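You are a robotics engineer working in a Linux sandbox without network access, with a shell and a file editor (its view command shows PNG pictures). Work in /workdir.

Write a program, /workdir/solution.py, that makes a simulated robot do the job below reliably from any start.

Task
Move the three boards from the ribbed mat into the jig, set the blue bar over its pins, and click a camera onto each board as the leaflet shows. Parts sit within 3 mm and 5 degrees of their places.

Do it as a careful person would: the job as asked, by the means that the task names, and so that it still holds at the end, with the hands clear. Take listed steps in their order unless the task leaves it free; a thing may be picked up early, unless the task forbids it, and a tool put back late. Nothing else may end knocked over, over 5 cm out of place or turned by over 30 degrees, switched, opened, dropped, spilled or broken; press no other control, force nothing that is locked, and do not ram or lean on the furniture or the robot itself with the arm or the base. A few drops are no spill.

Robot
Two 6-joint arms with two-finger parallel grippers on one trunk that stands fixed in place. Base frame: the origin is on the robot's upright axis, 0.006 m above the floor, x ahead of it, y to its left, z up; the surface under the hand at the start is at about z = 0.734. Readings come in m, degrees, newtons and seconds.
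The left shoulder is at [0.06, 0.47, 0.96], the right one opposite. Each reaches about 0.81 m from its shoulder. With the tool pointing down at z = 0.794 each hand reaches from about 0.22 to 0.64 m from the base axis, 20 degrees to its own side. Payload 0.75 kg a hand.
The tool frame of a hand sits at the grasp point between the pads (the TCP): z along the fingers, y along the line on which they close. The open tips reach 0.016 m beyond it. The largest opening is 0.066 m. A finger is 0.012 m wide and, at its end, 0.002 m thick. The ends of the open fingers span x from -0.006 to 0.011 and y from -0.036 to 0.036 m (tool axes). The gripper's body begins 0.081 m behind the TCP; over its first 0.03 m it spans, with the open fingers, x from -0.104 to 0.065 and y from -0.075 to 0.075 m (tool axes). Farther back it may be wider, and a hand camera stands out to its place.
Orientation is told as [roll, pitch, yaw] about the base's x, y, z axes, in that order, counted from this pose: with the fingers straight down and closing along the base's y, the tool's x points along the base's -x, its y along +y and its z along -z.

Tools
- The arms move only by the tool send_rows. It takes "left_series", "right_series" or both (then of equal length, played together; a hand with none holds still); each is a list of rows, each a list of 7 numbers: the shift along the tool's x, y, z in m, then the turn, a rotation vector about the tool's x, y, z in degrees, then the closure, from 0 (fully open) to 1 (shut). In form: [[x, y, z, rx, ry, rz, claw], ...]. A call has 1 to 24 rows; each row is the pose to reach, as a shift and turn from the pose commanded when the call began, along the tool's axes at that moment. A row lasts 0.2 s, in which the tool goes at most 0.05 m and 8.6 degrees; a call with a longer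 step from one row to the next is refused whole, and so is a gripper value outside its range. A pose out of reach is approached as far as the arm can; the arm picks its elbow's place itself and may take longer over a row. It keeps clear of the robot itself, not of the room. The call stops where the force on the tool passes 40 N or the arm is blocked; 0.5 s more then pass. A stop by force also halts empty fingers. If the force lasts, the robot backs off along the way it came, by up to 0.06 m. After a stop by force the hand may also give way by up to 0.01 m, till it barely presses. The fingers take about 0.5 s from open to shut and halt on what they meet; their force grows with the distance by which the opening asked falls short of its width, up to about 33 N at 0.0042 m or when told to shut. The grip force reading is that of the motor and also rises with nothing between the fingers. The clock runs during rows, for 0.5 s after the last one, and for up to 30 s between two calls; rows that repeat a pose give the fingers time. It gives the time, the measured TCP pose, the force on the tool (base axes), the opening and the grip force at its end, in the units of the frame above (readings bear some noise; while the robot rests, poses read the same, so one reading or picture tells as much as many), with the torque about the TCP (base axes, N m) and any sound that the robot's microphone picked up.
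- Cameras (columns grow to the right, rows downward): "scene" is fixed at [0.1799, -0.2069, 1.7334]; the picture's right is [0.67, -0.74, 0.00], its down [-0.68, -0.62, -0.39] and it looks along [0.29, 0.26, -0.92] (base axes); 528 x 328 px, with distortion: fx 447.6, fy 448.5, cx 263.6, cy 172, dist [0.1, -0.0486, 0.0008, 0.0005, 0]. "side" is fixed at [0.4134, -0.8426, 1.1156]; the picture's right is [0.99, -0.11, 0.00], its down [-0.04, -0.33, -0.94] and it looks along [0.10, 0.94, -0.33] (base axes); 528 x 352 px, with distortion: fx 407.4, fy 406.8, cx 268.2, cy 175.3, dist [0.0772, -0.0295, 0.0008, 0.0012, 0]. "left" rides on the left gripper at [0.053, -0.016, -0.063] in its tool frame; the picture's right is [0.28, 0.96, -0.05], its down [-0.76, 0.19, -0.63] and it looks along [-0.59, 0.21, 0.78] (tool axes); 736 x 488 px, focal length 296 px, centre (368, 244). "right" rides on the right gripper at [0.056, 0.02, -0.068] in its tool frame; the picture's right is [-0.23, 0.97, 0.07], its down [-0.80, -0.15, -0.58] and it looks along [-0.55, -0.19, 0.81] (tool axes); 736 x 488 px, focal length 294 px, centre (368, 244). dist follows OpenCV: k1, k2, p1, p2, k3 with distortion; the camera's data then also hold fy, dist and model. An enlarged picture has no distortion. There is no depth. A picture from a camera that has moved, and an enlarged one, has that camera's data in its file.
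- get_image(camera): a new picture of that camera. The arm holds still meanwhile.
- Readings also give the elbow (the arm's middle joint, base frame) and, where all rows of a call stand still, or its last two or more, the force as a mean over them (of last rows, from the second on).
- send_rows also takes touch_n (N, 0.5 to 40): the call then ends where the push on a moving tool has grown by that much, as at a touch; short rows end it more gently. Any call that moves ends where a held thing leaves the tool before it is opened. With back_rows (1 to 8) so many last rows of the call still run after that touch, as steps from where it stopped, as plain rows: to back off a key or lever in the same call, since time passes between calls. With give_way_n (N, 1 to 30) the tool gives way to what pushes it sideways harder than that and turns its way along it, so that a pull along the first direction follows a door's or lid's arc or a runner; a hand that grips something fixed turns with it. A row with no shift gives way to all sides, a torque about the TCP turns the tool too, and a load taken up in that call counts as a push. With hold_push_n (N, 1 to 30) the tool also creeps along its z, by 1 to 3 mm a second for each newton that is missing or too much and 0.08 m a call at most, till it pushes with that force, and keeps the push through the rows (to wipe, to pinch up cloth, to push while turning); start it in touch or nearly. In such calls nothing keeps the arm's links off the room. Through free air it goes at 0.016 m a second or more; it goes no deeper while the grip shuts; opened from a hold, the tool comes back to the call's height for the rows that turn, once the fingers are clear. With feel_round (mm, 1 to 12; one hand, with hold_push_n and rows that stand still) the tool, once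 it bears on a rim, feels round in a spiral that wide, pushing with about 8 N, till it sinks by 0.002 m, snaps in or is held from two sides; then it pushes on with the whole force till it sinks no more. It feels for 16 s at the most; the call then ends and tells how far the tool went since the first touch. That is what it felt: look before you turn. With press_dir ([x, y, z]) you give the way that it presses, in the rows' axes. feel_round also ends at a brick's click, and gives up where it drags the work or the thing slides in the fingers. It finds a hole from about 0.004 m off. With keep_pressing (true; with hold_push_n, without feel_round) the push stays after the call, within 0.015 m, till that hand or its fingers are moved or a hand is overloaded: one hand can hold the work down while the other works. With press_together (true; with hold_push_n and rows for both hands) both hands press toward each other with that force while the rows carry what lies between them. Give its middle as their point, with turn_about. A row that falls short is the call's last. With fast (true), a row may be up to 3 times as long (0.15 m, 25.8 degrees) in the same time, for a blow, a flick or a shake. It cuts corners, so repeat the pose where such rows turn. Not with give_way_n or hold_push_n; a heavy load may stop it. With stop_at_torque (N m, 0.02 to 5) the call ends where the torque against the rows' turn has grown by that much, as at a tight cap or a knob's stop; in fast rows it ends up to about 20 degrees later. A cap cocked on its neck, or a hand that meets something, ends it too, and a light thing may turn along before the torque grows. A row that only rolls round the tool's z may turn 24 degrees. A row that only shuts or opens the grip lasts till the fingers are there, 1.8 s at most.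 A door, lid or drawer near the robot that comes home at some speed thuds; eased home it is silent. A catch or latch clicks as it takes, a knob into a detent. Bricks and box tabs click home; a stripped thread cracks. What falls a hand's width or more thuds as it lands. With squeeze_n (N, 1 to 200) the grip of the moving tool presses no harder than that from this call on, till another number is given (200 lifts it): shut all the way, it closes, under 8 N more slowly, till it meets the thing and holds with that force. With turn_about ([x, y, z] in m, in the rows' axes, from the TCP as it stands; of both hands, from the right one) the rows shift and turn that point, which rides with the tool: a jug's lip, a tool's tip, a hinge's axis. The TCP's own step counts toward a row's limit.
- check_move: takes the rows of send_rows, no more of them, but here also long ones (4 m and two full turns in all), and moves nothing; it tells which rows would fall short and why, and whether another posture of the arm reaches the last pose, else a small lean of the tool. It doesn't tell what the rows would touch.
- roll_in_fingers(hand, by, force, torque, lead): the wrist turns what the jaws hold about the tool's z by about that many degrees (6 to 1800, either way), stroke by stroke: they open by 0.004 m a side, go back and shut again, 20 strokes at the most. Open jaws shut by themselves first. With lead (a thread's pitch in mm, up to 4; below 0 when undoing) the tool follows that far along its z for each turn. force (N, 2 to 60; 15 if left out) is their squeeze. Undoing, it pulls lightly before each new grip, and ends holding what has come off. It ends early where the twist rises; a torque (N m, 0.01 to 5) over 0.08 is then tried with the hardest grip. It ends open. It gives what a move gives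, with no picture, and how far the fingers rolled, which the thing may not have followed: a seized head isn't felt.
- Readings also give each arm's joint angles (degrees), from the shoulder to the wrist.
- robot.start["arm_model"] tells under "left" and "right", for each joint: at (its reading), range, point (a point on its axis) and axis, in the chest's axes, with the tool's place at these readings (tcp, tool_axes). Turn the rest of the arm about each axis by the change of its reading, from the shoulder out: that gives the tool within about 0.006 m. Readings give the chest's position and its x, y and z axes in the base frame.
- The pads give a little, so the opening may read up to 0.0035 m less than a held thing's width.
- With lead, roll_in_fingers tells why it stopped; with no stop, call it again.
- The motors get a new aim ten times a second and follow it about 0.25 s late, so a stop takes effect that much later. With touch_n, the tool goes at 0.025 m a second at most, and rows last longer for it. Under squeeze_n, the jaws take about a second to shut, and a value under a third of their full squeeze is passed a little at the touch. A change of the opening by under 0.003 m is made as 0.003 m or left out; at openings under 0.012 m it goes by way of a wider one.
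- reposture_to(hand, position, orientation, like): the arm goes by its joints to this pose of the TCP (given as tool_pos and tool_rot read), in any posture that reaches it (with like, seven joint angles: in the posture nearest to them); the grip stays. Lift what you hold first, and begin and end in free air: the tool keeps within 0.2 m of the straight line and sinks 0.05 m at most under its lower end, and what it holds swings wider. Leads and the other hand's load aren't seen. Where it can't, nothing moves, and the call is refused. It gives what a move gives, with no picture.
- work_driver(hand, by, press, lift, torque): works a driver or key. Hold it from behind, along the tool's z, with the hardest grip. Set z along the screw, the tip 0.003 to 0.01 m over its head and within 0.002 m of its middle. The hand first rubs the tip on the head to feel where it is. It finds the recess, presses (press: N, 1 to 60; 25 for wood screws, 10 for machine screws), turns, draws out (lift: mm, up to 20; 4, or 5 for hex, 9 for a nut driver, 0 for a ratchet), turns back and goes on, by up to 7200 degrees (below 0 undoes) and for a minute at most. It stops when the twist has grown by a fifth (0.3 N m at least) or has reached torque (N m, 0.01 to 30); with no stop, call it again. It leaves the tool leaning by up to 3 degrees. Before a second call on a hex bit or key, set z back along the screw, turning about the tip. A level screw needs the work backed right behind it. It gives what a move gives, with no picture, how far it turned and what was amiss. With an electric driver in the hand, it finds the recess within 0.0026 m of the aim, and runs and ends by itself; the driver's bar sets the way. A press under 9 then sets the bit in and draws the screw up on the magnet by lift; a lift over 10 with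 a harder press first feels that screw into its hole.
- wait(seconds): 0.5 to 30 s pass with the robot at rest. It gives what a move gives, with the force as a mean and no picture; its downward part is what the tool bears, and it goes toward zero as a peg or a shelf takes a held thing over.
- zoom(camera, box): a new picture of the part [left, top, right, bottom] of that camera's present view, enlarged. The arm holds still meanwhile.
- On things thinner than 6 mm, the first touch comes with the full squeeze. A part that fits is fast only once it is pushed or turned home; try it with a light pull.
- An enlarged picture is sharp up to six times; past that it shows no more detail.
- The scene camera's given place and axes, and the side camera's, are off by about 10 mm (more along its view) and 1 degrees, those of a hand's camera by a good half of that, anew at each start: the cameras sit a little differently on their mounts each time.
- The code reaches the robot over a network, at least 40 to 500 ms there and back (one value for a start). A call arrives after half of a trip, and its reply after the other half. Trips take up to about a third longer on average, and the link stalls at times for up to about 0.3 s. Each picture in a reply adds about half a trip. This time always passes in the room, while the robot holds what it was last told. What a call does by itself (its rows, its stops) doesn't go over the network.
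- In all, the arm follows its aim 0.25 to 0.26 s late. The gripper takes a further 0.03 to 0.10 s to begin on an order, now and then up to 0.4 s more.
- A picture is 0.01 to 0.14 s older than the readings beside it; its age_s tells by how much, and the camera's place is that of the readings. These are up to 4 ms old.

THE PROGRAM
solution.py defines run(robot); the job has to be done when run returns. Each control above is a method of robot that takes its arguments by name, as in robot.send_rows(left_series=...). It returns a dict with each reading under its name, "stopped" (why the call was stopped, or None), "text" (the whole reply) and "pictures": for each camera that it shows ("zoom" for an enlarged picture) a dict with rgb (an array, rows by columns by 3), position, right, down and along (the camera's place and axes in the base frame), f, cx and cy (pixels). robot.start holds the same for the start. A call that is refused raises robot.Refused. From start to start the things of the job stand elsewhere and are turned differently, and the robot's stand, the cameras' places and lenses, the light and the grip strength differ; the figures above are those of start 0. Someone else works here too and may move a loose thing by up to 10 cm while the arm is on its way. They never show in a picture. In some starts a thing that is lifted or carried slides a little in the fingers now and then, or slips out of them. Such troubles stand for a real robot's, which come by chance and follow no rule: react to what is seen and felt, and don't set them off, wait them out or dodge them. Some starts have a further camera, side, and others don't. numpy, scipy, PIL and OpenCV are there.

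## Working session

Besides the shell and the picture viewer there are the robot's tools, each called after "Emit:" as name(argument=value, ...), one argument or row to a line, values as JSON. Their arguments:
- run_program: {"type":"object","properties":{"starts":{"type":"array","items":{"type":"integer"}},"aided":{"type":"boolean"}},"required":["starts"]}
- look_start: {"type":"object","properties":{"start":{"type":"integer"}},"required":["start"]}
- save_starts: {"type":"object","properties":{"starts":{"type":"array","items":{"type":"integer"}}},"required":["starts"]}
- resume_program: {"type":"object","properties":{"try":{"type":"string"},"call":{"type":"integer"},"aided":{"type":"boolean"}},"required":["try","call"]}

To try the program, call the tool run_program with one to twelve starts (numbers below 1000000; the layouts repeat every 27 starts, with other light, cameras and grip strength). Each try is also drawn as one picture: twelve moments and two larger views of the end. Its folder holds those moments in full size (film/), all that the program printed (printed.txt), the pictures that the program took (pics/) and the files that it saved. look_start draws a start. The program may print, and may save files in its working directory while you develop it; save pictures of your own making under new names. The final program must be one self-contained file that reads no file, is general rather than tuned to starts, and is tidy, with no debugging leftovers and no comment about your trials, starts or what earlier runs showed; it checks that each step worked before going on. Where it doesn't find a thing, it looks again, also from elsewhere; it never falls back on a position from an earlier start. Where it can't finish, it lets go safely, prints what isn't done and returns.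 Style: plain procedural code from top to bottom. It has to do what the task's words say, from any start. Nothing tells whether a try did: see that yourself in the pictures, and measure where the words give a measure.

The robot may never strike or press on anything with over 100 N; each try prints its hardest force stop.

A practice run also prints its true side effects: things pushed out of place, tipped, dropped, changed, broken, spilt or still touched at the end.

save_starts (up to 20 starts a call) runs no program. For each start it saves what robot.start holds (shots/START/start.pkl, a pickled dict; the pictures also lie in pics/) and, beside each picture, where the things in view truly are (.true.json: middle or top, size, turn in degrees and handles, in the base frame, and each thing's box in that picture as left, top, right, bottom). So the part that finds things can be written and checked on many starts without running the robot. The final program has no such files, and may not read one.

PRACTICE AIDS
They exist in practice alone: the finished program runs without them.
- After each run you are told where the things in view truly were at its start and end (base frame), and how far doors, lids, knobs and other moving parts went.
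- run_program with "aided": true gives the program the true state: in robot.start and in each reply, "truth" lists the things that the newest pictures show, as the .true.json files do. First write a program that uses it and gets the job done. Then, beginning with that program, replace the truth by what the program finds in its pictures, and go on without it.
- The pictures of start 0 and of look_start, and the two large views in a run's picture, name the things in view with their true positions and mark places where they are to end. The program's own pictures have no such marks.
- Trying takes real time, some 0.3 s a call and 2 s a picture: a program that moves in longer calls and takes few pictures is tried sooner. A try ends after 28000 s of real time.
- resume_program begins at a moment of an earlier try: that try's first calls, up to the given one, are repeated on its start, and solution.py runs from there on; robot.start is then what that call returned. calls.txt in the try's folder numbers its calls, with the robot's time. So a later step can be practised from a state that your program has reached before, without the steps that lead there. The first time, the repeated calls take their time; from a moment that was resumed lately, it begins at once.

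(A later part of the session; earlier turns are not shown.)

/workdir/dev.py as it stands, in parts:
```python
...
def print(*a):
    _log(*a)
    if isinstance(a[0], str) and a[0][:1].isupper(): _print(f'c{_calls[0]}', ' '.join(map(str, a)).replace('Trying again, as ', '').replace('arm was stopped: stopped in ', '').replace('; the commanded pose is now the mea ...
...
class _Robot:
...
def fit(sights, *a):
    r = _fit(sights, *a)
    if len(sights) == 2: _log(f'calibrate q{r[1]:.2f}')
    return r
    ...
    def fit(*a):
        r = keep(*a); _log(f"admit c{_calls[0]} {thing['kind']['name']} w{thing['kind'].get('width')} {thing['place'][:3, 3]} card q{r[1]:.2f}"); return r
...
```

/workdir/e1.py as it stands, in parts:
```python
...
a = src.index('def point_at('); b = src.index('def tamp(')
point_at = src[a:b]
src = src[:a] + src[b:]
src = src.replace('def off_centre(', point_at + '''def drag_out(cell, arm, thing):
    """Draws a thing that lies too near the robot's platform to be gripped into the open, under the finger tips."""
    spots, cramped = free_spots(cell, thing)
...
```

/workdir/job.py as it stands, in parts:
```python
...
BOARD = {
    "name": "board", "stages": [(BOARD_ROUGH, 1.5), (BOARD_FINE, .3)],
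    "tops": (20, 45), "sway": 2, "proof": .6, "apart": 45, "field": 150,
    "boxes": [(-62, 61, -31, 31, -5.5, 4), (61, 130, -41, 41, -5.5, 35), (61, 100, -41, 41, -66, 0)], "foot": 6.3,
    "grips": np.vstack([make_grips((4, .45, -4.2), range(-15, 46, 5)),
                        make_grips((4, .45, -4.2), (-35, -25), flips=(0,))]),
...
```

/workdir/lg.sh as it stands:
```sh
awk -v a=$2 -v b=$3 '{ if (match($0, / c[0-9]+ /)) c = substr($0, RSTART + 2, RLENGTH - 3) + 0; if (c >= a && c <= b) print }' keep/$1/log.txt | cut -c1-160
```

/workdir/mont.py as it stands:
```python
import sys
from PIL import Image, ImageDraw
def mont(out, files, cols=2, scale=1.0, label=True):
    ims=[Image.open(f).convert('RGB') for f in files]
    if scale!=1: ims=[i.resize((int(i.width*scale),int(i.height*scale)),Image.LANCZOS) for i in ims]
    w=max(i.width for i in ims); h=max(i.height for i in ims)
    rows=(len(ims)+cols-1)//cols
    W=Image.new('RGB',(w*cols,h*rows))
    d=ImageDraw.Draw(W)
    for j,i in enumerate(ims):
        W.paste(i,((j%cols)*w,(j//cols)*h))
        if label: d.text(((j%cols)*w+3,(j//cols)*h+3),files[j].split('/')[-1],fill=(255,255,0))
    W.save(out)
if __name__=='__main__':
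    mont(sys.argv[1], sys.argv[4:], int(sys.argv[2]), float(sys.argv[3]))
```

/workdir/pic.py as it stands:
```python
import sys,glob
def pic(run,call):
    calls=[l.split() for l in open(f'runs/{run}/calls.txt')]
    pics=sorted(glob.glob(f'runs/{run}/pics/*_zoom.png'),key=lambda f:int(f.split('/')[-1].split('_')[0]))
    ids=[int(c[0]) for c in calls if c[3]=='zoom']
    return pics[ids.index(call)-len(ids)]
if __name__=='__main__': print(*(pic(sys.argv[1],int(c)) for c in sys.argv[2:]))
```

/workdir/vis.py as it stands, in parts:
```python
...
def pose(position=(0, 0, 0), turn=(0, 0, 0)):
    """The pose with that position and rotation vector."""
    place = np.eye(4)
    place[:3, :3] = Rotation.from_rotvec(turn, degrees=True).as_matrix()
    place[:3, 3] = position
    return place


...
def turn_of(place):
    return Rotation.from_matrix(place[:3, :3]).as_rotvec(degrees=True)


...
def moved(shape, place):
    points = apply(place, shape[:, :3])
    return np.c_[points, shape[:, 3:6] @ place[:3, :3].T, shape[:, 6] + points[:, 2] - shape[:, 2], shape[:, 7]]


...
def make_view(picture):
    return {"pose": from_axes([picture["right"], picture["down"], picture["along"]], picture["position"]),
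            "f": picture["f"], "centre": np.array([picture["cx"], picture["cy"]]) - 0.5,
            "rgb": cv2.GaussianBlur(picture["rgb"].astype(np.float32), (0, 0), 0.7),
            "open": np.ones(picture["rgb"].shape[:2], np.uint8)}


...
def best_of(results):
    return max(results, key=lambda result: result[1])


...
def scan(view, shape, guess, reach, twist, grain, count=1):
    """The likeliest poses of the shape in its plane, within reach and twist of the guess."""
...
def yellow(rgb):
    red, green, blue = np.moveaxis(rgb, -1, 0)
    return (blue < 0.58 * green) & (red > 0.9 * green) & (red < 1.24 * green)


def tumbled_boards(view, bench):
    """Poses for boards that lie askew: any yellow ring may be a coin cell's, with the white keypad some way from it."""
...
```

```bash
cd /workdir && python mont.py v/a.png 3 0.6 $(python pic.py 132_start2107 162 164 165 169 172 174 176 178 182) && cat mot.py && cat dev.py
```

```text
from vis import *

# ---------------------------------------------------------------- the arms
# Hand poses are those of the middle of the finger tips, with the axes of the tool. An arm's record holds where its
# "hand" is read, the "aim" it was last given, a learnt "trim" for its joints and its camera's "mount" on the hand.

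TIP = pose((2.05, 0, 16))
DOWN = pose(turn=(0, 180, 0))
SHOULDERS = {"left": np.array([60, 470, 960]), "right": np.array([60, -470, 960])}
OTHER = {"left": "right", "right": "left"}
UPPER_ARM, FOREARM, WRIST = 305.8, 300.0, pose((0, 0, 199.7)) @ TIP
WIDEST = 66
SHOULDER_STOP = 81.2
FINGER_ROOT = np.array([(-26, 5, -53), (-26, 30, -53), (8, 5, -62), (8, 30, -62),
                        (10, 5, -85), (10, 48, -85), (-26, 5, -100), (-26, 48, -100)])
STIFFNESS = np.array([43, 240, 230, 65, 85, 10])  # of the joints, in N m per radian


class Mishap(Exception):
    """A step did not work out."""


def wrist_of(side, hands):
    return (hands @ inv(WRIST))[..., :3, 3] - SHOULDERS[side]


def joints_for(side, hands):
    x, y, z = wrist_of(side, hands).T
    cosine = (x * x + y * y + z * z - UPPER_ARM ** 2 - FOREARM ** 2) / (2 * UPPER_ARM * FOREARM)
    swing, bend = np.arctan2(y, x), np.arccos(np.clip(cosine, -1, 1))
    lift = np.arctan2(np.hypot(x, y), z) - np.arctan2(FOREARM * np.sin(bend), UPPER_ARM + FOREARM * np.cos(bend))
    wrist = Rotation.from_euler("ZY", np.c_[swing, lift + bend]).inv() * Rotation.from_matrix(hands[:, :3, :3])
    return np.degrees(np.c_[swing, lift, bend, wrist.as_euler("ZYZ")])


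def hand_at(side, q):
    return (pose(SHOULDERS[side], (0, 0, q[0])) @ pose(turn=(0, q[1], 0)) @ pose((0, 0, UPPER_ARM), (0, q[2], 0))
            @ pose((0, 0, FOREARM), (0, 0, q[3])) @ pose(turn=(0, q[4], 0)) @ pose(turn=(0, 0, q[5])) @ WRIST)


def spare_reach(side, hands):
    """How far each hand pose is from the arm's limits, in about mm."""
    q = joints_for(side, hands)
    return np.min([598 - norm(wrist_of(side, hands), axis=1), 2 * (81 - q[:, 1]),
                   2 * (q[:, 4] - 12), 2 * (124 - q[:, 4]), 2 * (172 - abs(q[:, 5]))], axis=0)


def note(arm, reply):
    side = arm["side"]
    turn = Rotation.from_euler("xyz", reply[side + "_tool_rot"], degrees=True).as_rotvec(degrees=True)
    arm["hand"] = pose(1000 * np.array(reply[side + "_tool_pos"]), turn) @ DOWN @ TIP
    arm["width"] = 1000 * reply[side + "_width"]
    arm["reply"] = reply


def give(q):
    """How far the joints sag under the arm's weight, and how far friction holds them back."""
    out = UPPER_ARM * np.sin(np.radians(q[1])) + FOREARM * np.sin(np.radians(q[1] + q[2]))
    return np.array([0, out / 380, .5, 0, .1, 0]), np.array([.27, out / 640, .45, .03, .05, .15])


def joints_now(arm):
    return joints_for(arm["side"], arm["hand"][None])[0]


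def call(arm, control, **arguments):
    try:
        return getattr(arm["robot"], control)(**arguments)
    except arm["robot"].Refused as refusal:
        raise Mishap(f"the robot refused a call: {refusal}") from None


def take_aim(arm):
    """Gives the arm an absolute aim where it stands, from which later rows are counted."""
    side, last = arm["side"], arm["reply"]
    reply = call(arm, "reposture_to", hand=side, position=list(last[side + "_tool_pos"]),
                 orientation=list(last[side + "_tool_rot"]), like=list(last[side + "_joint angles"]))
    arm["aim"], arm["trim"] = arm["hand"], np.zeros(6)
    note(arm, reply)


def send(arm, aims, **options):
    for first in range(0, len(aims), 24):
        steps = [TIP @ inv(arm["aim"]) @ aim @ inv(TIP) for aim in aims[first:first + 24]]
        rows = [[*(step[:3, 3] / 1000).tolist(), *turn_of(step).tolist(), arm["claw"]] for step in steps]
        note(arm, call(arm, "send_rows", **{arm["side"] + "_series": rows}, **options))
        arm["aim"] = aims[first:first + 24][-1]
        arm["heard"] += arm["reply"]["text"]
        arm["stops"] = arm["stops"] + 1 if arm["reply"]["stopped"] else 0
        if arm["stops"]:
            arm["aim"] = arm["hand"]
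            arm["knocks"] += "force" in arm["reply"]["stopped"]
            raise Mishap(f"the {arm['side']} arm was stopped: {arm['reply']['stopped']}")


def drive(arm, angles, step, free=True):
    """Leads the joints through the angles, aimed ahead by their sag and friction; in free air it learns the rest."""
    side, start = arm["side"], joints_now(arm)
    ways = np.clip(np.diff([start, *angles], axis=0) * len(angles) / 0.03, -1, 1)
    aims = [arm["aim"]]
    for q, way in zip(angles, ways):
        sag, friction = give(q)
        aim = q + arm["trim"] - sag + friction * way
        aim[1] = min(aim[1], SHOULDER_STOP)
        aims += between(aims[-1], hand_at(side, aim), step)
    send(arm, aims[1:] + aims[-1:] * 3)
    if free and aim[1] < SHOULDER_STOP:
        reached = joints_now(arm)
        lead = angles[-1] + friction * ways[-1] - reached
        turned = (reached - start) * ways[-1] > 0.12
        due = np.where(turned, friction * ways[-1], np.clip(lead, -friction, friction))
        arm["trim"] += 0.3 * np.clip(lead - due, -1, 1)


def glide(arm, *goals):
    hands = [hand for start, end in zip((arm["hand"], *goals), goals) for hand in between(start, end, 6)]
    drive(arm, joints_for(arm["side"], np.array(hands)), 12)


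def nudge(arm, goal, free=True):
    """A short exact move: the sticky swing and elbow joints rest, so the hand may tilt a little."""
    side, q, moving = arm["side"], joints_now(arm), [1, 3, 4, 5]
    start = q.copy()
    for _ in range(3):
        hands = [hand_at(side, angles) for angles in (q, *(q + 0.1 * np.eye(6)[moving]))]
        misses = np.array([[*(goal - hand)[:3, 3], turn_of(goal @ inv(hand))[2]] for hand in hands])
        q[moving] += 0.1 * np.linalg.solve((misses[0] - misses[1:]).T, misses[0])
    if q[1] > start[1] - 0.1:
        q[1] = max(q[1], start[1] + 0.03)
    drive(arm, [q], 1, free)


def bear_down(arm, force):
    """Aims the soft joints so far past where they stand that the finger tips press straight down with the force."""
    q = joints_now(arm)
    heights = np.array([hand_at(arm["side"], angles)[2, 3] for angles in (q, *(q + np.eye(6)))])
    levers = (heights[0] - heights[1:]) / np.radians(1) / 1000
    drive(arm, [q + np.degrees(force * levers / STIFFNESS)], 4, free=False)


def rattle(arm, radius):
    """Circles and twists the hand a little as it bears down, so that what it holds slides off a chamfer."""
    position, upright = arm["aim"][:3, 3], pose(turn=turn_of(arm["aim"]))
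    circles = [pose(position + radius * np.array([np.cos(angle), np.sin(angle), 0]),
                    (0, 0, radius / 3 * np.sin(1.5 * angle))) @ upright for angle in np.arange(16) * np.pi / 4]
    send(arm, circles + [arm["aim"]] * 2)


def between(start, end, step, spin=0):
    """Poses on the straight way to end; the turn about the vertical is made spin whole turns longer."""
    change = Rotation.from_matrix(end[:3, :3] @ start[:3, :3].T).as_quat(canonical=True)
    yaw = 2 * np.degrees(np.arctan2(change[2], change[3])) + 360 * spin
    tilt = turn_of(pose(turn=(0, 0, -yaw)) @ end @ inv(start))
    shift = end[:3, 3] - start[:3, 3]
    count = int(max(norm(shift) / step, np.hypot(yaw, norm(tilt)) / 6)) + 1
    upright = pose(turn=turn_of(start))
    return [pose(start[:3, 3] + k * shift, (0, 0, k * yaw)) @ pose(turn=k * tilt) @ upright
            for k in np.arange(1, count + 1) / count]


def open_to(arm, width):
    """Sets the opening that the fingers take during the next move."""
    arm["claw"] = float(np.clip(1 - width / WIDEST, 0, 1))


def set_opening(arm, width, **options):
    open_to(arm, width)
    send(arm, [arm["aim"]] * 3, **options)


def loosen(arm, width):
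    """Opens the fingers a little and leaves them so; repeated rows would take them by way of a wider opening."""
    for _ in range(3):
        if arm["width"] < width - 2:
            open_to(arm, width)
            send(arm, [arm["aim"]])
    open_to(arm, arm["width"])


# ---------------------------------------------------------------- the hand cameras


def hide(view, points):
    """Leaves out the part of the view that a body with these corners covers."""
    hull = cv2.convexHull(np.int32(pixels(view, apply(inv(view["pose"]), points))))
    cv2.fillConvexPoly(view["open"], hull, 0)


def finger_corners(width, side, depths):
    return np.array([(x, side * (width / 2 + y), -d) for d in depths
                     for x in (5.3 + .2 * d, -5.3 - .353 * d) for y in (.096 * d - .3, 1.9 + .45 * d)])


def hide_fingers(view, arm):
    for side in (1, -1):
        hide(view, apply(arm["hand"], finger_corners(arm["width"], side, (-.3, 70))))
        hide(view, apply(arm["hand"], (FINGER_ROOT + (0, arm["width"] / 2, 0)) * (1, side, 1)))


def blank_view(arm):
    """The part of its view that the fingers leave to the hand's camera, without a picture."""
    view = {**arm["lens"], "pose": arm["hand"] @ arm["mount"], "open": arm["lens"]["open"].copy()}
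    hide_fingers(view, arm)
    return view


def look(arm, points=None, fingers=False):
    """A picture of the hand's camera, enlarged to the points if there are any."""
    camera, lens = arm["hand"] @ arm["mount"], arm["lens"]
    if points is None:
        picture = call(arm, "get_image", camera=arm["side"])["pictures"][arm["side"]]
    else:
        size = np.array(lens["open"].shape[::-1])
        at = np.clip(pixels(lens, apply(inv(camera), points)), 0, size)
        extent = size * np.clip((np.ptp(at, axis=0) / size).max(), 1 / 6, 1)
        corner = np.clip((at.min(0) + at.max(0) - extent) / 2, 0, size - extent)
        box = np.r_[corner, corner + extent].tolist()
        picture = call(arm, "zoom", camera=arm["side"], box=box)["pictures"]["zoom"]
    view = {**make_view(picture), "pose": camera}
    if not fingers:
        hide_fingers(view, arm)
    return view


def calibrate(arm):
    """Finds the camera's true place on the hand from the outline of the fingers; tells whether they were made out."""
    given = arm["hand"] @ inv(TIP)
    shape, leeway = fingers_shape(arm["width"]), (6, 6, 8, .3, .3, .3)
    wide = look(arm, fingers=True)
    tool, _ = best_of(fit([(wide, shape)], given, (12, 10, 8, 6, 4, 3, 2, 1), leeway, given @ pose(shift))
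                      for shift in product((-15, -5, 5, 15), repeat=3))
    close = look(arm, apply(tool, shape[shape[:, 2] > 0, :3]), fingers=True)
    tool, share = fit([(wide, shape), (close, shape)], given, (1, .6, .4, .3), leeway, tool)
    if share > 0.6:
        arm["mount"] = inv(tool @ TIP) @ wide["pose"]
    return share > 0.6


def make_arm(robot, side):
    arm = {"robot": robot, "side": side, "claw": 0.0, "heard": "", "stops": 0, "knocks": 0,
           "lens": make_view(robot.start["pictures"][side])}
    note(arm, robot.start)
    arm["mount"] = inv(arm["hand"]) @ arm["lens"]["pose"]
    return arm


# ======== development hooks
import sys as _sys, pickle as _pickle, os as _os, traceback as _tb, time as _time
np.set_printoptions(suppress=True, precision=1, linewidth=200)
_n = [0]; _calls = [0]; _os.makedirs('ov', exist_ok=True)
_home_in = home_in
def _draw(view, shape, place, reach):
    im = np.clip(view['rgb'], 0, 255).astype(np.uint8); im[view['open'] == 0] = im[view['open'] == 0] // 2 + np.uint8((40, 0, 0))
    pts, edge, across, found = match_edges(view, shape, place, reach)
    if len(pts):
        at = pixels(view, apply(inv(view['pose']) @ place, pts)); good = found & (abs(((at - edge) * across).sum(1)) < 1.3)
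        for (x, y), g in zip(at, good): cv2.circle(im, (int(round(x * 8)), int(round(y * 8))), 10, (0, 255, 0) if g else (255, 0, 255), -1, 16, 3)
    return im
def home_in(view, kind, guess, reach, twist):
    stages = kind['stages']; place, share = _home_in(view, kind, guess, reach, twist); _n[0] += 1; d = inv(guess[0]) @ place
    f = _sys._getframe(); names = []
    while f: names.append(f.f_code.co_name); f = f.f_back
    who = '<'.join([x for x in names[1:7] if x not in ('sight', 'locate', 'run', '_run', 'bring', 'seat_offset', 'check_seat')][:1])
    _log(f"  #{_n[0]} c{_calls[0]} {kind['name']}{kind['width'] if 'righted' in kind or 'way_out' in kind else 'B' if kind is CAMERA_ON_BACK else ''} {who} r{reach} q{share:.2f} d{d[:3, 3]} {turn_of(d)}")
    cv2.imwrite(f'ov/{_n[0]}.jpg', _draw(view, shape_from(apply(inv(place), view['pose'][:3, 3]), stages[-1][0], kind), place, stages[-1][1])[..., ::-1])
    _pickle.dump((dict(view, rgb=cv2.imencode('.png', np.clip(view['rgb'] + .5, 0, 255).astype(np.uint8))[1], open=cv2.imencode('.png', view['open'])[1]), kind if kind['name'] == 'jig' or 'righted' in kind or 'way_out' in kind or kind is CAMERA_ON_BACK else kind['name'], guess, reach, twist, None, place, share), open(f'ov/{_n[0]}.pkl', 'wb'))
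    return place, share
def _log(*a):
    with open('log.txt', 'a') as f: _print(*a, file=f)
_print = print
def print(*a):
    _log(*a)
    if isinstance(a[0], str) and a[0][:1].isupper(): _print(f'c{_calls[0]}', ' '.join(map(str, a)).replace('Trying again, as ', '').replace('arm was stopped: stopped in ', '').replace('; the commanded pose is now the measured one', '')[:100])
_drive = drive; _moves = []
def drive(arm, angles, step, free=True):
    m = dict(side=arm['side'], q0=joints_now(arm), want=np.array(angles), step=step, free=free, aim0=arm['aim'], trim=arm['trim'].copy(), hold='grip' in str([t.keys() for t in _cell.get('things', [])]))
    _drive(arm, angles, step, free); m.update(q1=joints_now(arm), aim1=arm['aim']); _moves.append(m); _pickle.dump(_moves, open('moves.pkl', 'wb'))
_cell = {}
_set_up = set_up
def set_up(cell):
    global _cell
    _cell = cell; _set_up(cell)
_nudge = nudge
def nudge(arm, goal, free=True):
    d = (goal - arm['hand'])[:3, 3]; _nudge(arm, goal, free)
    _log(f"    nudge c{_calls[0]} {d} miss {(arm['hand'] - goal)[:3, 3]} spare {spare_reach(arm['side'], arm['hand'][None])} F{arm['reply'][arm['side'] + '_contact_force']} w{arm['width']:.1f}")
class _Robot:
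    def __init__(s, r): s.r = r; s.start = r.start; s.Refused = r.Refused
    def __getattr__(s, k):
        def call(**kw):
            _calls[0] += 1; rep = getattr(s.r, k)(**kw)
            extra = [l for l in rep['text'].split('\n') if any(w in l.lower() for w in ('sound', 'heard', 'click', 'thud'))]
            if extra or rep.get('stopped'): _log('    !!', _calls[0], extra, rep.get('stopped'))
            return rep
        return call
KINDS = {k['name']: k for k in (BOARD, BAR, CAMERA, JIG, REST)}
def checkpoint(cell, label=''):
    state = dict(cell, jig=None, things=[dict(t, kind=t['kind']['name'], **({'stages': t['kind']['stages'], 'covers': t['kind']['covers']} if t['kind']['name'] == 'jig' else {})) for t in cell['things']],
                 arms={s: {k: v for k, v in a.items() if k not in ('robot', 'lens', 'reply', 'view')} | {'lens': {'f': a['lens']['f'], 'centre': a['lens']['centre'], 'shape': a['lens']['open'].shape}} for s, a in cell['arms'].items()})
    _pickle.dump(state, open(f'state{_calls[0]}.pkl', 'wb')); _log(f'== state {_calls[0]} {label} cpu {_time.process_time():.0f}')
def restore(robot):
    global _cell
    import base64
    cell = _cell = _pickle.loads(base64.b64decode(_STATE)); _calls[0] = _CALL
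    for t in cell['things']: t['kind'] = dict(JIG, stages=t.pop('stages'), covers=t.pop('covers')) if 'stages' in t else KINDS[t['kind']]
    for a in cell['arms'].values():
        a['robot'] = robot; a['stops'] = a['knocks'] = 0; a['lens']['open'] = np.ones(a['lens']['shape'], np.uint8)
    cell['jig'] = things_of(cell, JIG)[0]
    for t in cell['things']: t['old'] = 'seat' in t
    reply = robot.wait(seconds=0.5)
    for a in cell['arms'].values(): note(a, reply)
    return cell
_bring = bring
_settled = settled
def settled(jig, t): return t if t.get('old') else _settled(jig, t)
_search = search
def search(cell, kind, count, *a): return [] if count == 4 and things_of(cell, kind) else _search(cell, kind, count, *a)
def bring(cell, kind, *a):
    done = [t for t in things_of(cell, kind) if t.get('old') and distance(t['seat'], a[0][0]) < 10]
    if done and len(a) == 1: return done[0]
    held = [t for t in things_of(cell, kind) if 'grip' in t]
    if held: a = a[0], held
    checkpoint(cell, kind['name']); return _bring(cell, kind, *a)
_set_in = set_in
def set_in(cell, *a):
    checkpoint(cell, 'set_in'); return _set_in(cell, *a)
_click_on = click_on
def click_on(cell, *a):
    checkpoint(cell, 'click_on'); return _click_on(cell, *a)
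_tamp = tamp
def tamp(cell, *a):
    checkpoint(cell, 'tamp'); return _tamp(cell, *a)
_bring_over = bring_over
def bring_over(cell, arm, thing, seat):
    g = _bring_over(cell, arm, thing, seat); _log('tilt', turn_of(inv(seat) @ g), 'gripforce', arm['reply'][arm['side'] + '_grasp_force'], 'corner', min((apply(thing['grip'], (x, 0, 0)) for x in (-5, 5)), key=lambda p: p[2])); return g
_run = run
def run(robot):
    t = _time.time()
    try: _run(_Robot(robot))
    except Exception: _log(_tb.format_exc()); _print(_tb.format_exc()[-300:])
    _print('real', round(_time.time() - t), 'cpu', round(_time.process_time()))
_s = [0]
def snap(arm, cam='side', size=110, dz=-20):
    r = arm['robot']
    try: p = r.get_image(camera=cam)['pictures'][cam]
    except Exception: cam = 'scene'; p = r.get_image(camera=cam)['pictures'][cam]
    v = make_view(p); loc = apply(inv(v['pose']), arm['hand'][:3, 3] + (0, 0, dz)); u = pixels(v, loc); h, w = p['rgb'].shape[:2]
    e = np.array([1, h / w]) * max(size * v['f'] / loc[2], w / 12); c = np.clip(u - e, 0, np.array([w, h]) - 2 * e)
    im = r.zoom(camera=cam, box=[*c.tolist(), *(c + 2 * e).tolist()])['pictures']['zoom']['rgb']; _s[0] += 1
    cv2.imwrite(f'ov/{1000 + _s[0]}.jpg', im[..., ::-1]); _log(f'  snap {1000 + _s[0]}')

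_seat_offset = seat_offset
def seat_offset(arm, thing, *a):
    d = _seat_offset(arm, thing, *a); _log(_sys._getframe(1).f_code.co_name if 'grip' in thing else 'check', thing['kind']['name'], d[:3, 3], turn_of(d)); return d
_rattle = rattle
def rattle(arm, r):
    z = arm['hand'][:3, 3]; _rattle(arm, r); _log(f"    rattle c{_calls[0]} {r:.1f} moved {arm['hand'][:3, 3] - z}")
_fit = fit
def fit(sights, *a):
    r = _fit(sights, *a)
    if len(sights) == 2: _log(f'calibrate q{r[1]:.2f}')
    return r
_glide = glide
def glide(arm, *goals):
    z = arm['hand'][:3, 3]; _glide(arm, *goals)
    if _sys._getframe(1).f_code.co_name == 'let_go' and arm['width'] < 14.5: _log(f"    out c{_calls[0]} moved {arm['hand'][:3, 3] - z} F{arm['reply'][arm['side'] + '_contact_force']} w{arm['width']:.1f} g{arm['reply'][arm['side'] + '_grasp_force']}")
_plan = plan
def plan(cell, thing, seats):
    way = _plan(cell, thing, seats); g = way['grip']
    _log('plan', thing['kind']['name'], thing['place'][:3, 3], f"cost {way['cost']:.1f}", way['side'], f"lean {np.degrees(np.arctan2(g[0, 2], -g[2, 2])):.0f}", 'flip' if g[0, 0] > 0 else 'normal', ('spot', way['spot'][:3, 3].round().tolist(), round(yaw_of(way['spot']))) if 'spot' in way else '')
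    return way
_bear_down = bear_down
def bear_down(arm, force):
    z = arm['hand'][:3, 3]; _bear_down(arm, force)
    if force: _log(f"    press c{_calls[0]} {force:.0f} moved {arm['hand'][:3, 3] - z} F{arm['reply'][arm['side'] + '_contact_force']} q{joints_now(arm)[1:3]} w{arm['width']:.1f}")
_on_seat = on_seat
def on_seat(cell, arm, thing, seat, *a):
    if _sys._getframe(1).f_locals.get('camera', {}).get('old'): return True
    return _on_seat(cell, arm, thing, seat, *a)
_send = send
def send(arm, aims, **o):
    z = arm['hand'][:3, 3]
    try: _send(arm, aims, **o)
    finally:
        if _sys._getframe(1).f_code.co_name in ('loosen', 'slip_out'): _log(f"    {_sys._getframe(1).f_code.co_name} c{_calls[0]} moved {arm['hand'][:3, 3] - z} F{arm['reply'][arm['side'] + '_contact_force']} w{arm['width']:.1f} g{arm['reply'][arm['side'] + '_grasp_force']}")
_admit = admit
def admit(cell, arm, thing):
    global fit
    keep = fit
    def fit(*a):
        r = keep(*a); _log(f"admit c{_calls[0]} {thing['kind']['name']} w{thing['kind'].get('width')} {thing['place'][:3, 3]} card q{r[1]:.2f}"); return r
    try: _admit(cell, arm, thing)
    finally: fit = keep
```

View /workdir/v/a.png

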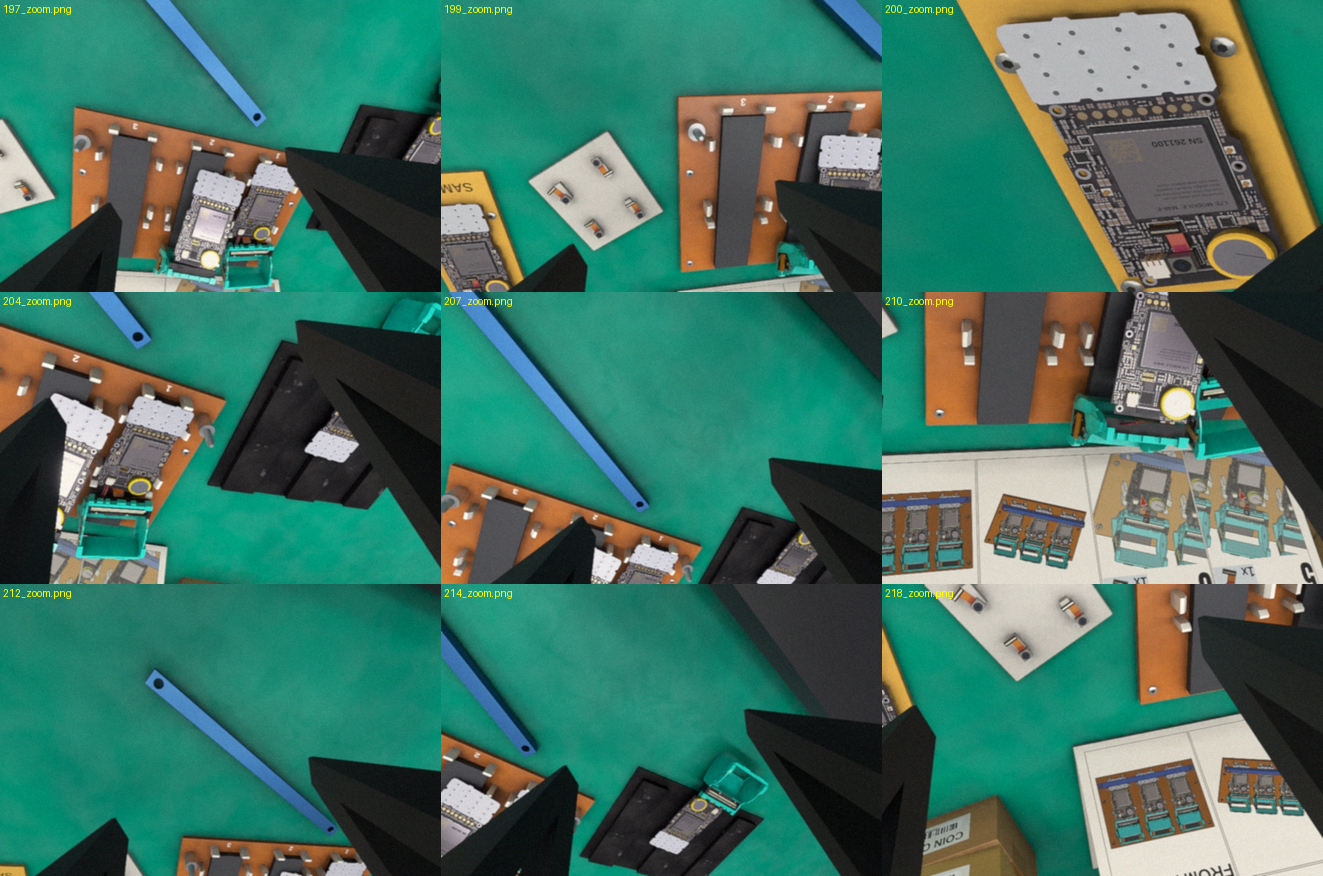

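```bash
cd /workdir && mkdir -p keep/132_start2107/pics && for c in 162 164 169 174; do f=$(python pic.py 132_start2107 $c); cp $f ${f%.png}.json keep/132_start2107/pics/; done; cat keep/132_start2107/pics/197_zoom.json | tr -d '\n ' | cut -c1-600; echo; cat > t_tumb.py <<'EOF'
import json, pickle, sys
from job import *
np.set_printoptions(suppress=True, precision=1, linewidth=200)
def load(f):
    p = json.load(open(f[:-4] + '.json')); p['rgb'] = cv2.imread(f)[..., ::-1]
    return make_view(p)
if __name__ == '__main__':
    st = pickle.load(open('keep/132_start2107/state142.pkl', 'rb'))
    print('bench', st['bench'], [(t['kind'], t['place'][:3, 3].round().tolist(), 'seat' in t) for t in st['things']])
    v = load('keep/132_start2107/pics/197_zoom.png')
    shape, grain = BOARD['stages'][0]
    reaches, leeway = grain * np.array([6, 4, 3, 2, 1.4, 1]), (40, 40, 20, 4, 4, 15)
    for name, gs in [('t', tumbled_boards(v, st['bench']))] + [(top, scan(v, shape, pose((590, -50, st['bench'] + top)), 150, 180, grain, 6)) for top in (20, 45)]:
        for g in gs:
            p, s = best_of(fit([(v, shape)], g @ pose(turn=(0, 0, yaw)), reaches, leeway) for yaw in (0, 90))
            print(name, g[:3, 3], turn_of(g), '->', p[:3, 3], turn_of(p), round(s, 2))
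    im = v['rgb'].astype(np.uint8).copy(); im[yellow(v['rgb'])] = (255, 0, 255)
    cv2.imwrite('v/a.png', cv2.resize(np.hstack([v['rgb'].astype(np.uint8)[240:, 240:520], im[240:, 240:520]]), None, fx=2.3, fy=2.3)[..., ::-1])
EOF
python t_tumb.py
```

```text
{"position":[0.3937,-0.1434,1.0586],"right":[-0.3981,0.9122,0.0972],"down":[0.7934,0.2891,0.5356],"along":[0.4604,0.2903,-0.8389],"f":436.9,"cx":346.6,"cy":317.5,"age_s":0.117}

bench 746.2553492688152 [('board', [550.0, 52.0, 768.0], True), ('board', [400.0, 241.0, 769.0], False), ('jig', [593.0, -35.0, 748.0], False), ('bar', [399.0, -94.0, 759.0], False), ('module rest', [621.0, -296.0, 769.0], False), ('board', [283.0, -124.0, 752.0], False)]
t [619.5  31.9 774.1] [-26.4  14.5 -45.8] -> [619.2  31.8 774.3] [-26.1  14.6 -45.5] 0.43
t [620.6 -15.8 775.5] [18.  19.7 12.8] -> [620.9 -15.6 775.2] [18.  19.6 12.8] 0.43
t [540.4  32.3 784.7] [7.6 4.8 8.4] -> [539.2  30.2 787.9] [4.9 4.6 8.4] 0.51
t [544.3  34.7 778.9] [-1.3 -0.1  8.2] -> [546.2  36.6 775.3] [-2.  -1.4  7.9] 0.68
20 [551.   43.  766.3] [0.  0.  8.1] -> [547.   37.5 773.7] [-1.9 -1.9  7.8] 0.69
20 [639.5  41.5 766.3] [  0.   0. 129.] -> [635.6  39.4 769.9] [  2.5   0.4 132.3] 0.48
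20 [606.5  17.5 766.3] [ 0.   0.  83.3] -> [605.2  16.3 769.2] [ 0.2  1.  83.7] 0.48
20 [498.5 -35.  766.3] [  -0.    -0.  -171.9] -> [491.9 -41.4 784.3] [   1.     1.5 -173.3] 0.24
20 [557.  -48.5 766.3] [  0.    0.  102.1] -> [558.1 -47.3 767.4] [-0.5  1.6 98.8] 0.33
20 [459.5  35.5 766.3] [  -0.   -0. -180.] -> [458.6  26.2 770.5] [   2.1   -2.9 -171.8] 0.34
45 [537.5  28.  791.3] [0.  0.  8.1] -> [544.5  34.8 778.6] [-1.5 -0.2  8.2] 0.65
45 [596.    2.5 791.3] [ 0.   0.  91.3] -> [595.9   1.6 793.5] [-0.9 -3.7 92.1] 0.48
45 [578.  -36.5 791.3] [0.  0.  2.7] -> [568.  -45.5 809.8] [-1.3  0.4 -0. ] 0.46
45 [626.   37.  791.3] [  0.    0.  145.1] -> [635.2  44.4 779.6] [ -0.4  -1.2 145.3] 0.42
45 [489.5 -42.5 791.3] [  -0.    -0.  -174.6] -> [488.  -42.8 791.3] [   1.5    1.6 -174.2] 0.26
45 [665.   61.  791.3] [ 0.   0.  16.1] -> [667.9  61.6 788.8] [-0.9  0.5 14.3] 0.48
```

View /workdir/v/a.png

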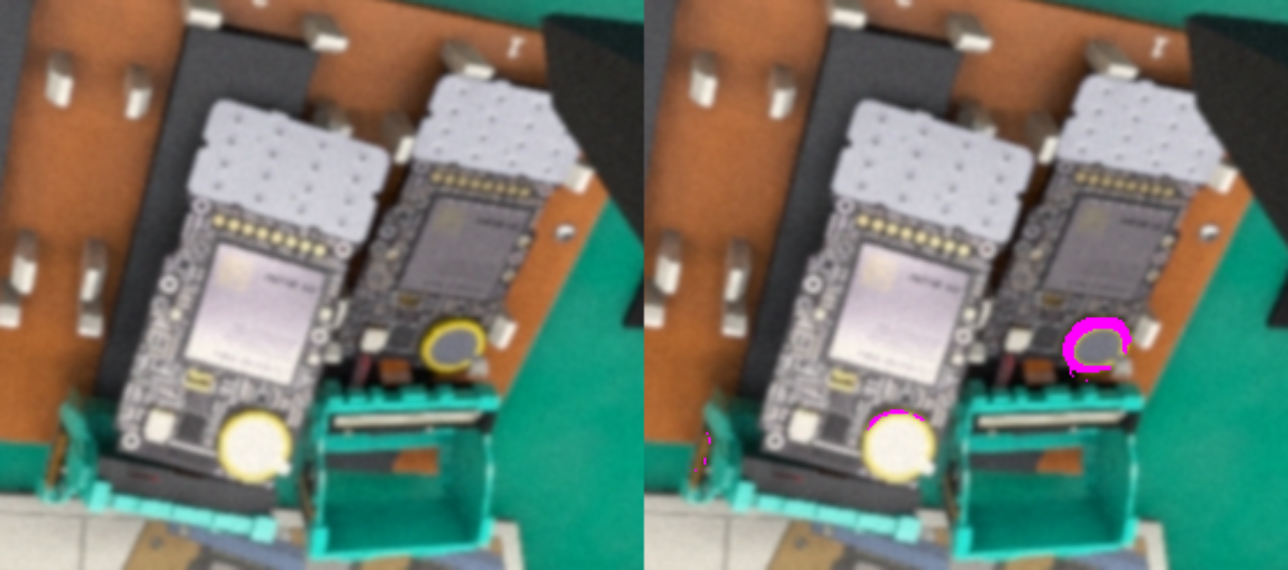

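```bash
cd /workdir && cat > t_tumb2.py <<'EOF'
from t_tumb import *
import vis, time
bench = 746.3
shape, grain = BOARD['stages'][0]
reaches, leeway = grain * np.array([6, 4, 3, 2, 1.4, 1]), (40, 40, 20, 4, 4, 15)
def show(name, v, gs):
    for g in gs:
        p, s = best_of(fit([(v, shape)], g @ pose(turn=(0, 0, yaw)), reaches, leeway) for yaw in (0, 90))
        if s > .5: print(name, g[:3, 3], turn_of(g), '->', p[:3, 3], turn_of(p), round(s, 2))
v = load('keep/132_start2107/pics/197_zoom.png')
print(v['rgb'][433, 330:372:2].astype(int).tolist())
for k in (.58, .7, .8):
    def y(rgb):
        red, green, blue = np.moveaxis(rgb, -1, 0)
        return (blue < k * green) & (red > 0.9 * green) & (red < 1.24 * green)
    vis.yellow = y; t = time.time(); gs = tumbled_boards(v, bench); print(k, len(gs), round(time.time() - t, 1), 's'); show(k, v, gs)
for pitch, top in (-15, 45), (-25, 55), (-30, 55), (-25, 40):
    tilt = pose(turn=(0, pitch, 0)); t = time.time()
    gs = [g @ tilt for g in scan(v, moved(shape, tilt), pose((590, -50, bench + top)), 150, 180, grain, 6)]
    print(round(time.time() - t, 1), 's'); show((pitch, top), v, gs)
EOF
python t_tumb2.py; ls t_*.py | tr '\n' ' '
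```

```text
[[165, 157, 157], [144, 136, 128], [142, 134, 93], [218, 208, 139], [249, 240, 196], [250, 246, 228], [247, 244, 231], [251, 246, 237], [247, 243, 233], [247, 242, 232], [247, 242, 233], [246, 242, 233], [248, 242, 233], [248, 244, 233], [247, 243, 233], [247, 243, 231], [252, 246, 217], [241, 228, 165], [169, 164, 111], [92, 114, 97], [62, 111, 100]]
0.58 4 0.4 s
0.58 [540.4  32.3 784.7] [7.6 4.8 8.4] -> [539.2  30.2 787.9] [4.9 4.6 8.4] 0.51
0.58 [544.3  34.7 778.9] [-1.3 -0.1  8.2] -> [546.2  36.6 775.3] [-2.  -1.4  7.9] 0.68
0.7 24 2.2 s
0.7 [579.9 -32.8 797.6] [ 18.7 -27.2   5.4] -> [579.  -33.5 799.5] [ 17.4 -23.8   5.7] 0.86
0.7 [578.9 -33.6 799.7] [ 19.5 -22.6   6.5] -> [578.7 -33.8 800.1] [ 18.2 -22.3   6.2] 0.85
0.7 [568.4 -53.2 870.3] [-33.4  28.4 -59.6] -> [558.4 -59.9 881.4] [-32.6  29.6 -56.4] 0.66
0.7 [574.5 -48.1 863. ] [-36.   25.5 -68.4] -> [574.4 -48.1 863.2] [-36.1  25.6 -68.4] 0.52
0.8 14 1.0 s
0.8 [580.  -32.7 797.6] [ 18.8 -27.3   5.4] -> [579.  -33.5 799.5] [ 17.4 -23.8   5.7] 0.86
0.8 [578.9 -33.6 799.6] [ 19.5 -22.6   6.5] -> [578.7 -33.8 800.1] [ 18.2 -22.3   6.2] 0.85
0.2 s
0.2 s
(-25, 55) [578.  -33.5 801.3] [  0.6 -25.    2.6] -> [577.4 -35.  802.8] [  4.  -24.1   2.2] 0.75
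0.2 s
(-30, 55) [578.  -35.  801.3] [  0.7 -30.    2.6] -> [578.2 -35.  801.3] [  1.9 -27.5   1.5] 0.74
0.2 s
(-25, 40) [587.  -29.  786.3] [  0.6 -25.    2.6] -> [577.5 -34.9 802.5] [  4.2 -24.2   2.2] 0.77
t_back.py t_s.py t_side.py t_side2.py t_side3.py t_tumb.py t_tumb2.py 
```

```bash
cd /workdir && sh lg.sh 132_start2106 488 552 | grep -v nudge | cut -c1-170 | head -70; echo ...; sh lg.sh 132_start2106 728 775 | grep -v nudge | cut -c1-170 | head -50
```

```text
  #172 c489 board check_hold r(5, 1.2) q0.90 d[ 0.3 -0.5  0. ] [ 0.3 -0.1 -0.1]
== state 489 set_in cpu 126
  #173 c490 board check_hold r(5, 1.2) q0.89 d[-0.  -0.5 -0. ] [ 0.2  0.1 -0.1]
  #174 c491 jig bring_over r32 q0.57 d[-0.5  3.   1.6] [ 0.1 -0.6  0.6]
bring_over board [1.2 0.  2.3] [ 0.3 -2.  -1.3]
  #175 c493 board check_hold r(5, 1.2) q0.89 d[-0.  -0.5 -0. ] [ 0.2 -0.3 -0.1]
  #176 c494 jig bring_over r8 q0.62 d[-0.8 -0.6  3.1] [-0.8  1.8  1. ]
bring_over board [-1.   1.   8.9] [ 0.7 -2.1 -1.1]
tilt [0. 0. 0.] gripforce 31.0 corner [ 0.3  0.5 -3.9]
  #177 c496 board check_hold r(5, 1.2) q0.90 d[-0.  -0.5 -0. ] [ 0.2 -0.3 -0.1]
  #178 c497 jig hover r2 q0.55 d[-0.4 -0.4 -0. ] [ 0.  -0.2 -0.2]
hover board [ 0.8  0.3 10.3] [ 0.1 -2.6 -0.1]
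  #179 c503 board check_hold r(5, 1.2) q0.90 d[-0.  -0.5 -0.1] [ 0.2 -0.7 -0.1]
  #180 c504 jig hover r2 q0.55 d[ 0.3 -0.  -0.1] [0.  0.1 0.2]
hover board [-0.1  0.5  6.8] [ 0.1 -3.4 -0.1]
    press c507 7 moved [-0.4  0.4 -3.1] F[1.9, 2.2, 4.8] q[70.3 40.4] w60.0
    rattle c508 2.0 moved [-0.1 -0.5 -0.8]
  #181 c509 board check_hold r(5, 1.2) q0.91 d[ 0.2 -0.5  0.4] [ 0.2  2.3 -0.4]
  #182 c510 jig press_home r3 q0.56 d[ 0.5  1.1 -2.8] [ 0.6 -1.  -0.8]
press_home board [-0.3 -0.1 -0.6] [-0.2  0.1 -0.1]
  #183 c515 board on_seat r16 q0.83 d[-1.1  0.3 -0.9] [ 0.3 -0.   0. ]
  #184 c516 jig on_seat r16 q0.65 d[-1.4  0.5 -1. ] [0.4 0.3 0.1]
check board [ 0.2 -0.1 -0. ] [-0.1 -0.4 -0.1]
  #185 c518 camera on_seat r16 q1.00 d[ 0.2 -0.2  0. ] [-0.1  0.2  0.3]
  #186 c519 jig on_seat r16 q0.73 d[ 0.2 -0.1 -0.1] [0.1 0.1 0. ]
check camera [-0.  -0.1  0.2] [-0.1  0.1  0.3]
  #187 c524 bar on_seat r16 q0.78 d[  0.1  -1.5 -11.5] [-0.  -0.5  0.5]
  #188 c525 jig on_seat r16 q0.65 d[-7.1  4.2 -1.5] [0.1 0.1 0.9]
check bar [  3.1   5.4 -10.1] [ 0.1 -0.6 -0.4]
== state 525 bar cpu 137
plan bar [ 519.9 -112.7  762.5] cost 0.7 right lean -10 normal 
  #189 c528 bar approach r32 q0.92 d[-5.4 -1.7 10.7] [ 0.  -0.1  0.7]
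  #190 c530 bar approach r8 q0.87 d[0.6 1.8 1.6] [-0.   0.2 -0.1]
  #191 c532 bar approach r4 q0.80 d[-0.8  1.4  0.2] [-0.  -0.5 -0. ]
  #192 c535 bar approach r2 q0.81 d[-0.4  0.6  0. ] [-0. -0.  0.]
Trying again, as the end of the bar was not seen where it was expected
  #193 c540 bar discover r(45, 10) q0.73 d[-1.1 -0.6 -1.6] [   0.7    0.  -179.9]
  #194 c541 bar12 discover r(45, 10) q0.62 d[ 3.8  6.2 13.2] [-0.2 -0.4  0.2]
  #195 c542 bar16 discover r(45, 10) q0.62 d[ 5.6  6.4 19.1] [   1.1    8.3 -179.5]
plan bar [ 518.6 -114.9  750.5] cost 3.4 right lean -5 normal 
  #196 c544 bar approach r32 q0.90 d[-6.5  1.4 20.9] [-0.  -0.   0.2]
  #197 c546 bar approach r8 q0.82 d[-0.7  1.6  1.2] [-0.  -0.1 -0.1]
  #198 c548 bar approach r4 q0.78 d[-0.7  1.   0.4] [-0.  -0.4  0. ]
  #199 c550 bar approach r2 q0.81 d[-0.2  0.1  0.1] [-0.  -0.   0.1]
Trying again, as the end of the bar was not seen where it was expected
...
  #282 c728 bar approach r4 q0.80 d[-0.8  0.8  0.4] [-0.  -0.3  0.1]
  #283 c730 bar approach r2 q0.78 d[-0.3  0.5  0.1] [-0.  -0.1 -0. ]
Trying again, as the end of the bar was not seen where it was expected
  #284 c735 bar discover r(45, 10) q0.77 d[-0.3 -0.3 -0.8] [0. 0. 0.]
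  #285 c736 bar12 discover r(45, 10) q0.62 d[ 3.8  6.3 13.1] [-0.4 -0.5  0.2]
  #286 c737 bar16 discover r(45, 10) q0.63 d[ 5.7  6.4 18.6] [   0.7    8.  -179.6]
plan bar [ 518.8 -113.8  751.1] cost 2.6 right lean 5 flip 
  #287 c739 bar approach r32 q0.89 d[ 5.4 -1.2 19.9] [ 0.  -0.2  0.3]
  #288 c741 bar approach r8 q0.81 d[ 0.6 -1.3  1.3] [-0.   0.1  0. ]
  #289 c743 bar approach r4 q0.78 d[ 0.8 -1.5  0.3] [ 0.   0.1 -0. ]
  #290 c746 bar approach r2 q0.79 d[0.2 0.1 0.1] [0.  0.1 0. ]
  #291 c750 bar grasp r3 q0.76 d[ 0.5 -0.5  0.3] [0.  0.1 0.1]
  #292 c752 bar check_hold r(5, 1.2) q0.75 d[-2.6 -0.5  4. ] [-0.1 -2.4 -0.3]
== state 752 set_in cpu 176
  #293 c753 bar check_hold r(5, 1.2) q0.76 d[ 0.9 -0.4 -0.4] [ 0.   0.4 -0.2]
  #294 c754 jig bring_over r32 q0.67 d[ 8.  -1.2  4.1] [ 0.8 -0.1 -0.4]
bring_over bar [ 2.7  0.3 -0. ] [-3.2  1.4  0. ]
  #295 c756 bar check_hold r(5, 1.2) q0.83 d[-2.3 -0.5 -0.4] [-0.  -0.1 -0.4]
  #296 c757 jig bring_over r8 q0.71 d[-1.8  1.6  1. ] [ 0.1 -0.   0.2]
bring_over bar [-5.3  1.2 31.4] [ 0.3  0.3 -0.4]
tilt [0. 0. 0.] gripforce 31.1 corner [-77.9  -0.  -11.3]
  #297 c760 bar check_hold r(5, 1.2) q0.76 d[ 0.7 -0.4 -0.4] [ 0.   0.4 -0.3]
  #298 c761 jig hover r2 q0.69 d[-0.2 -0.2 -0.2] [ 0.  -0.   0.1]
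hover bar [ 0.6 -0.9 33.2] [-0.2 -0.6 -0. ]
  #299 c768 bar check_hold r(5, 1.2) q0.76 d[ 0.3 -0.4 -0.3] [ 0.   0.3 -0.3]
  #300 c769 jig hover r2 q0.69 d[0.2 0.2 0.1] [-0.1  0.  -0.1]
hover bar [ 0.4 -0.3 28.6] [-0.3 -0.3  0.2]
    press c774 5 moved [ 0.1  0.  -0.1] F[-0.7, -0.7, 12.3] q[66.8 42.7] w15.4
    rattle c775 2.0 moved [-0.2 -0.1  0. ]
```

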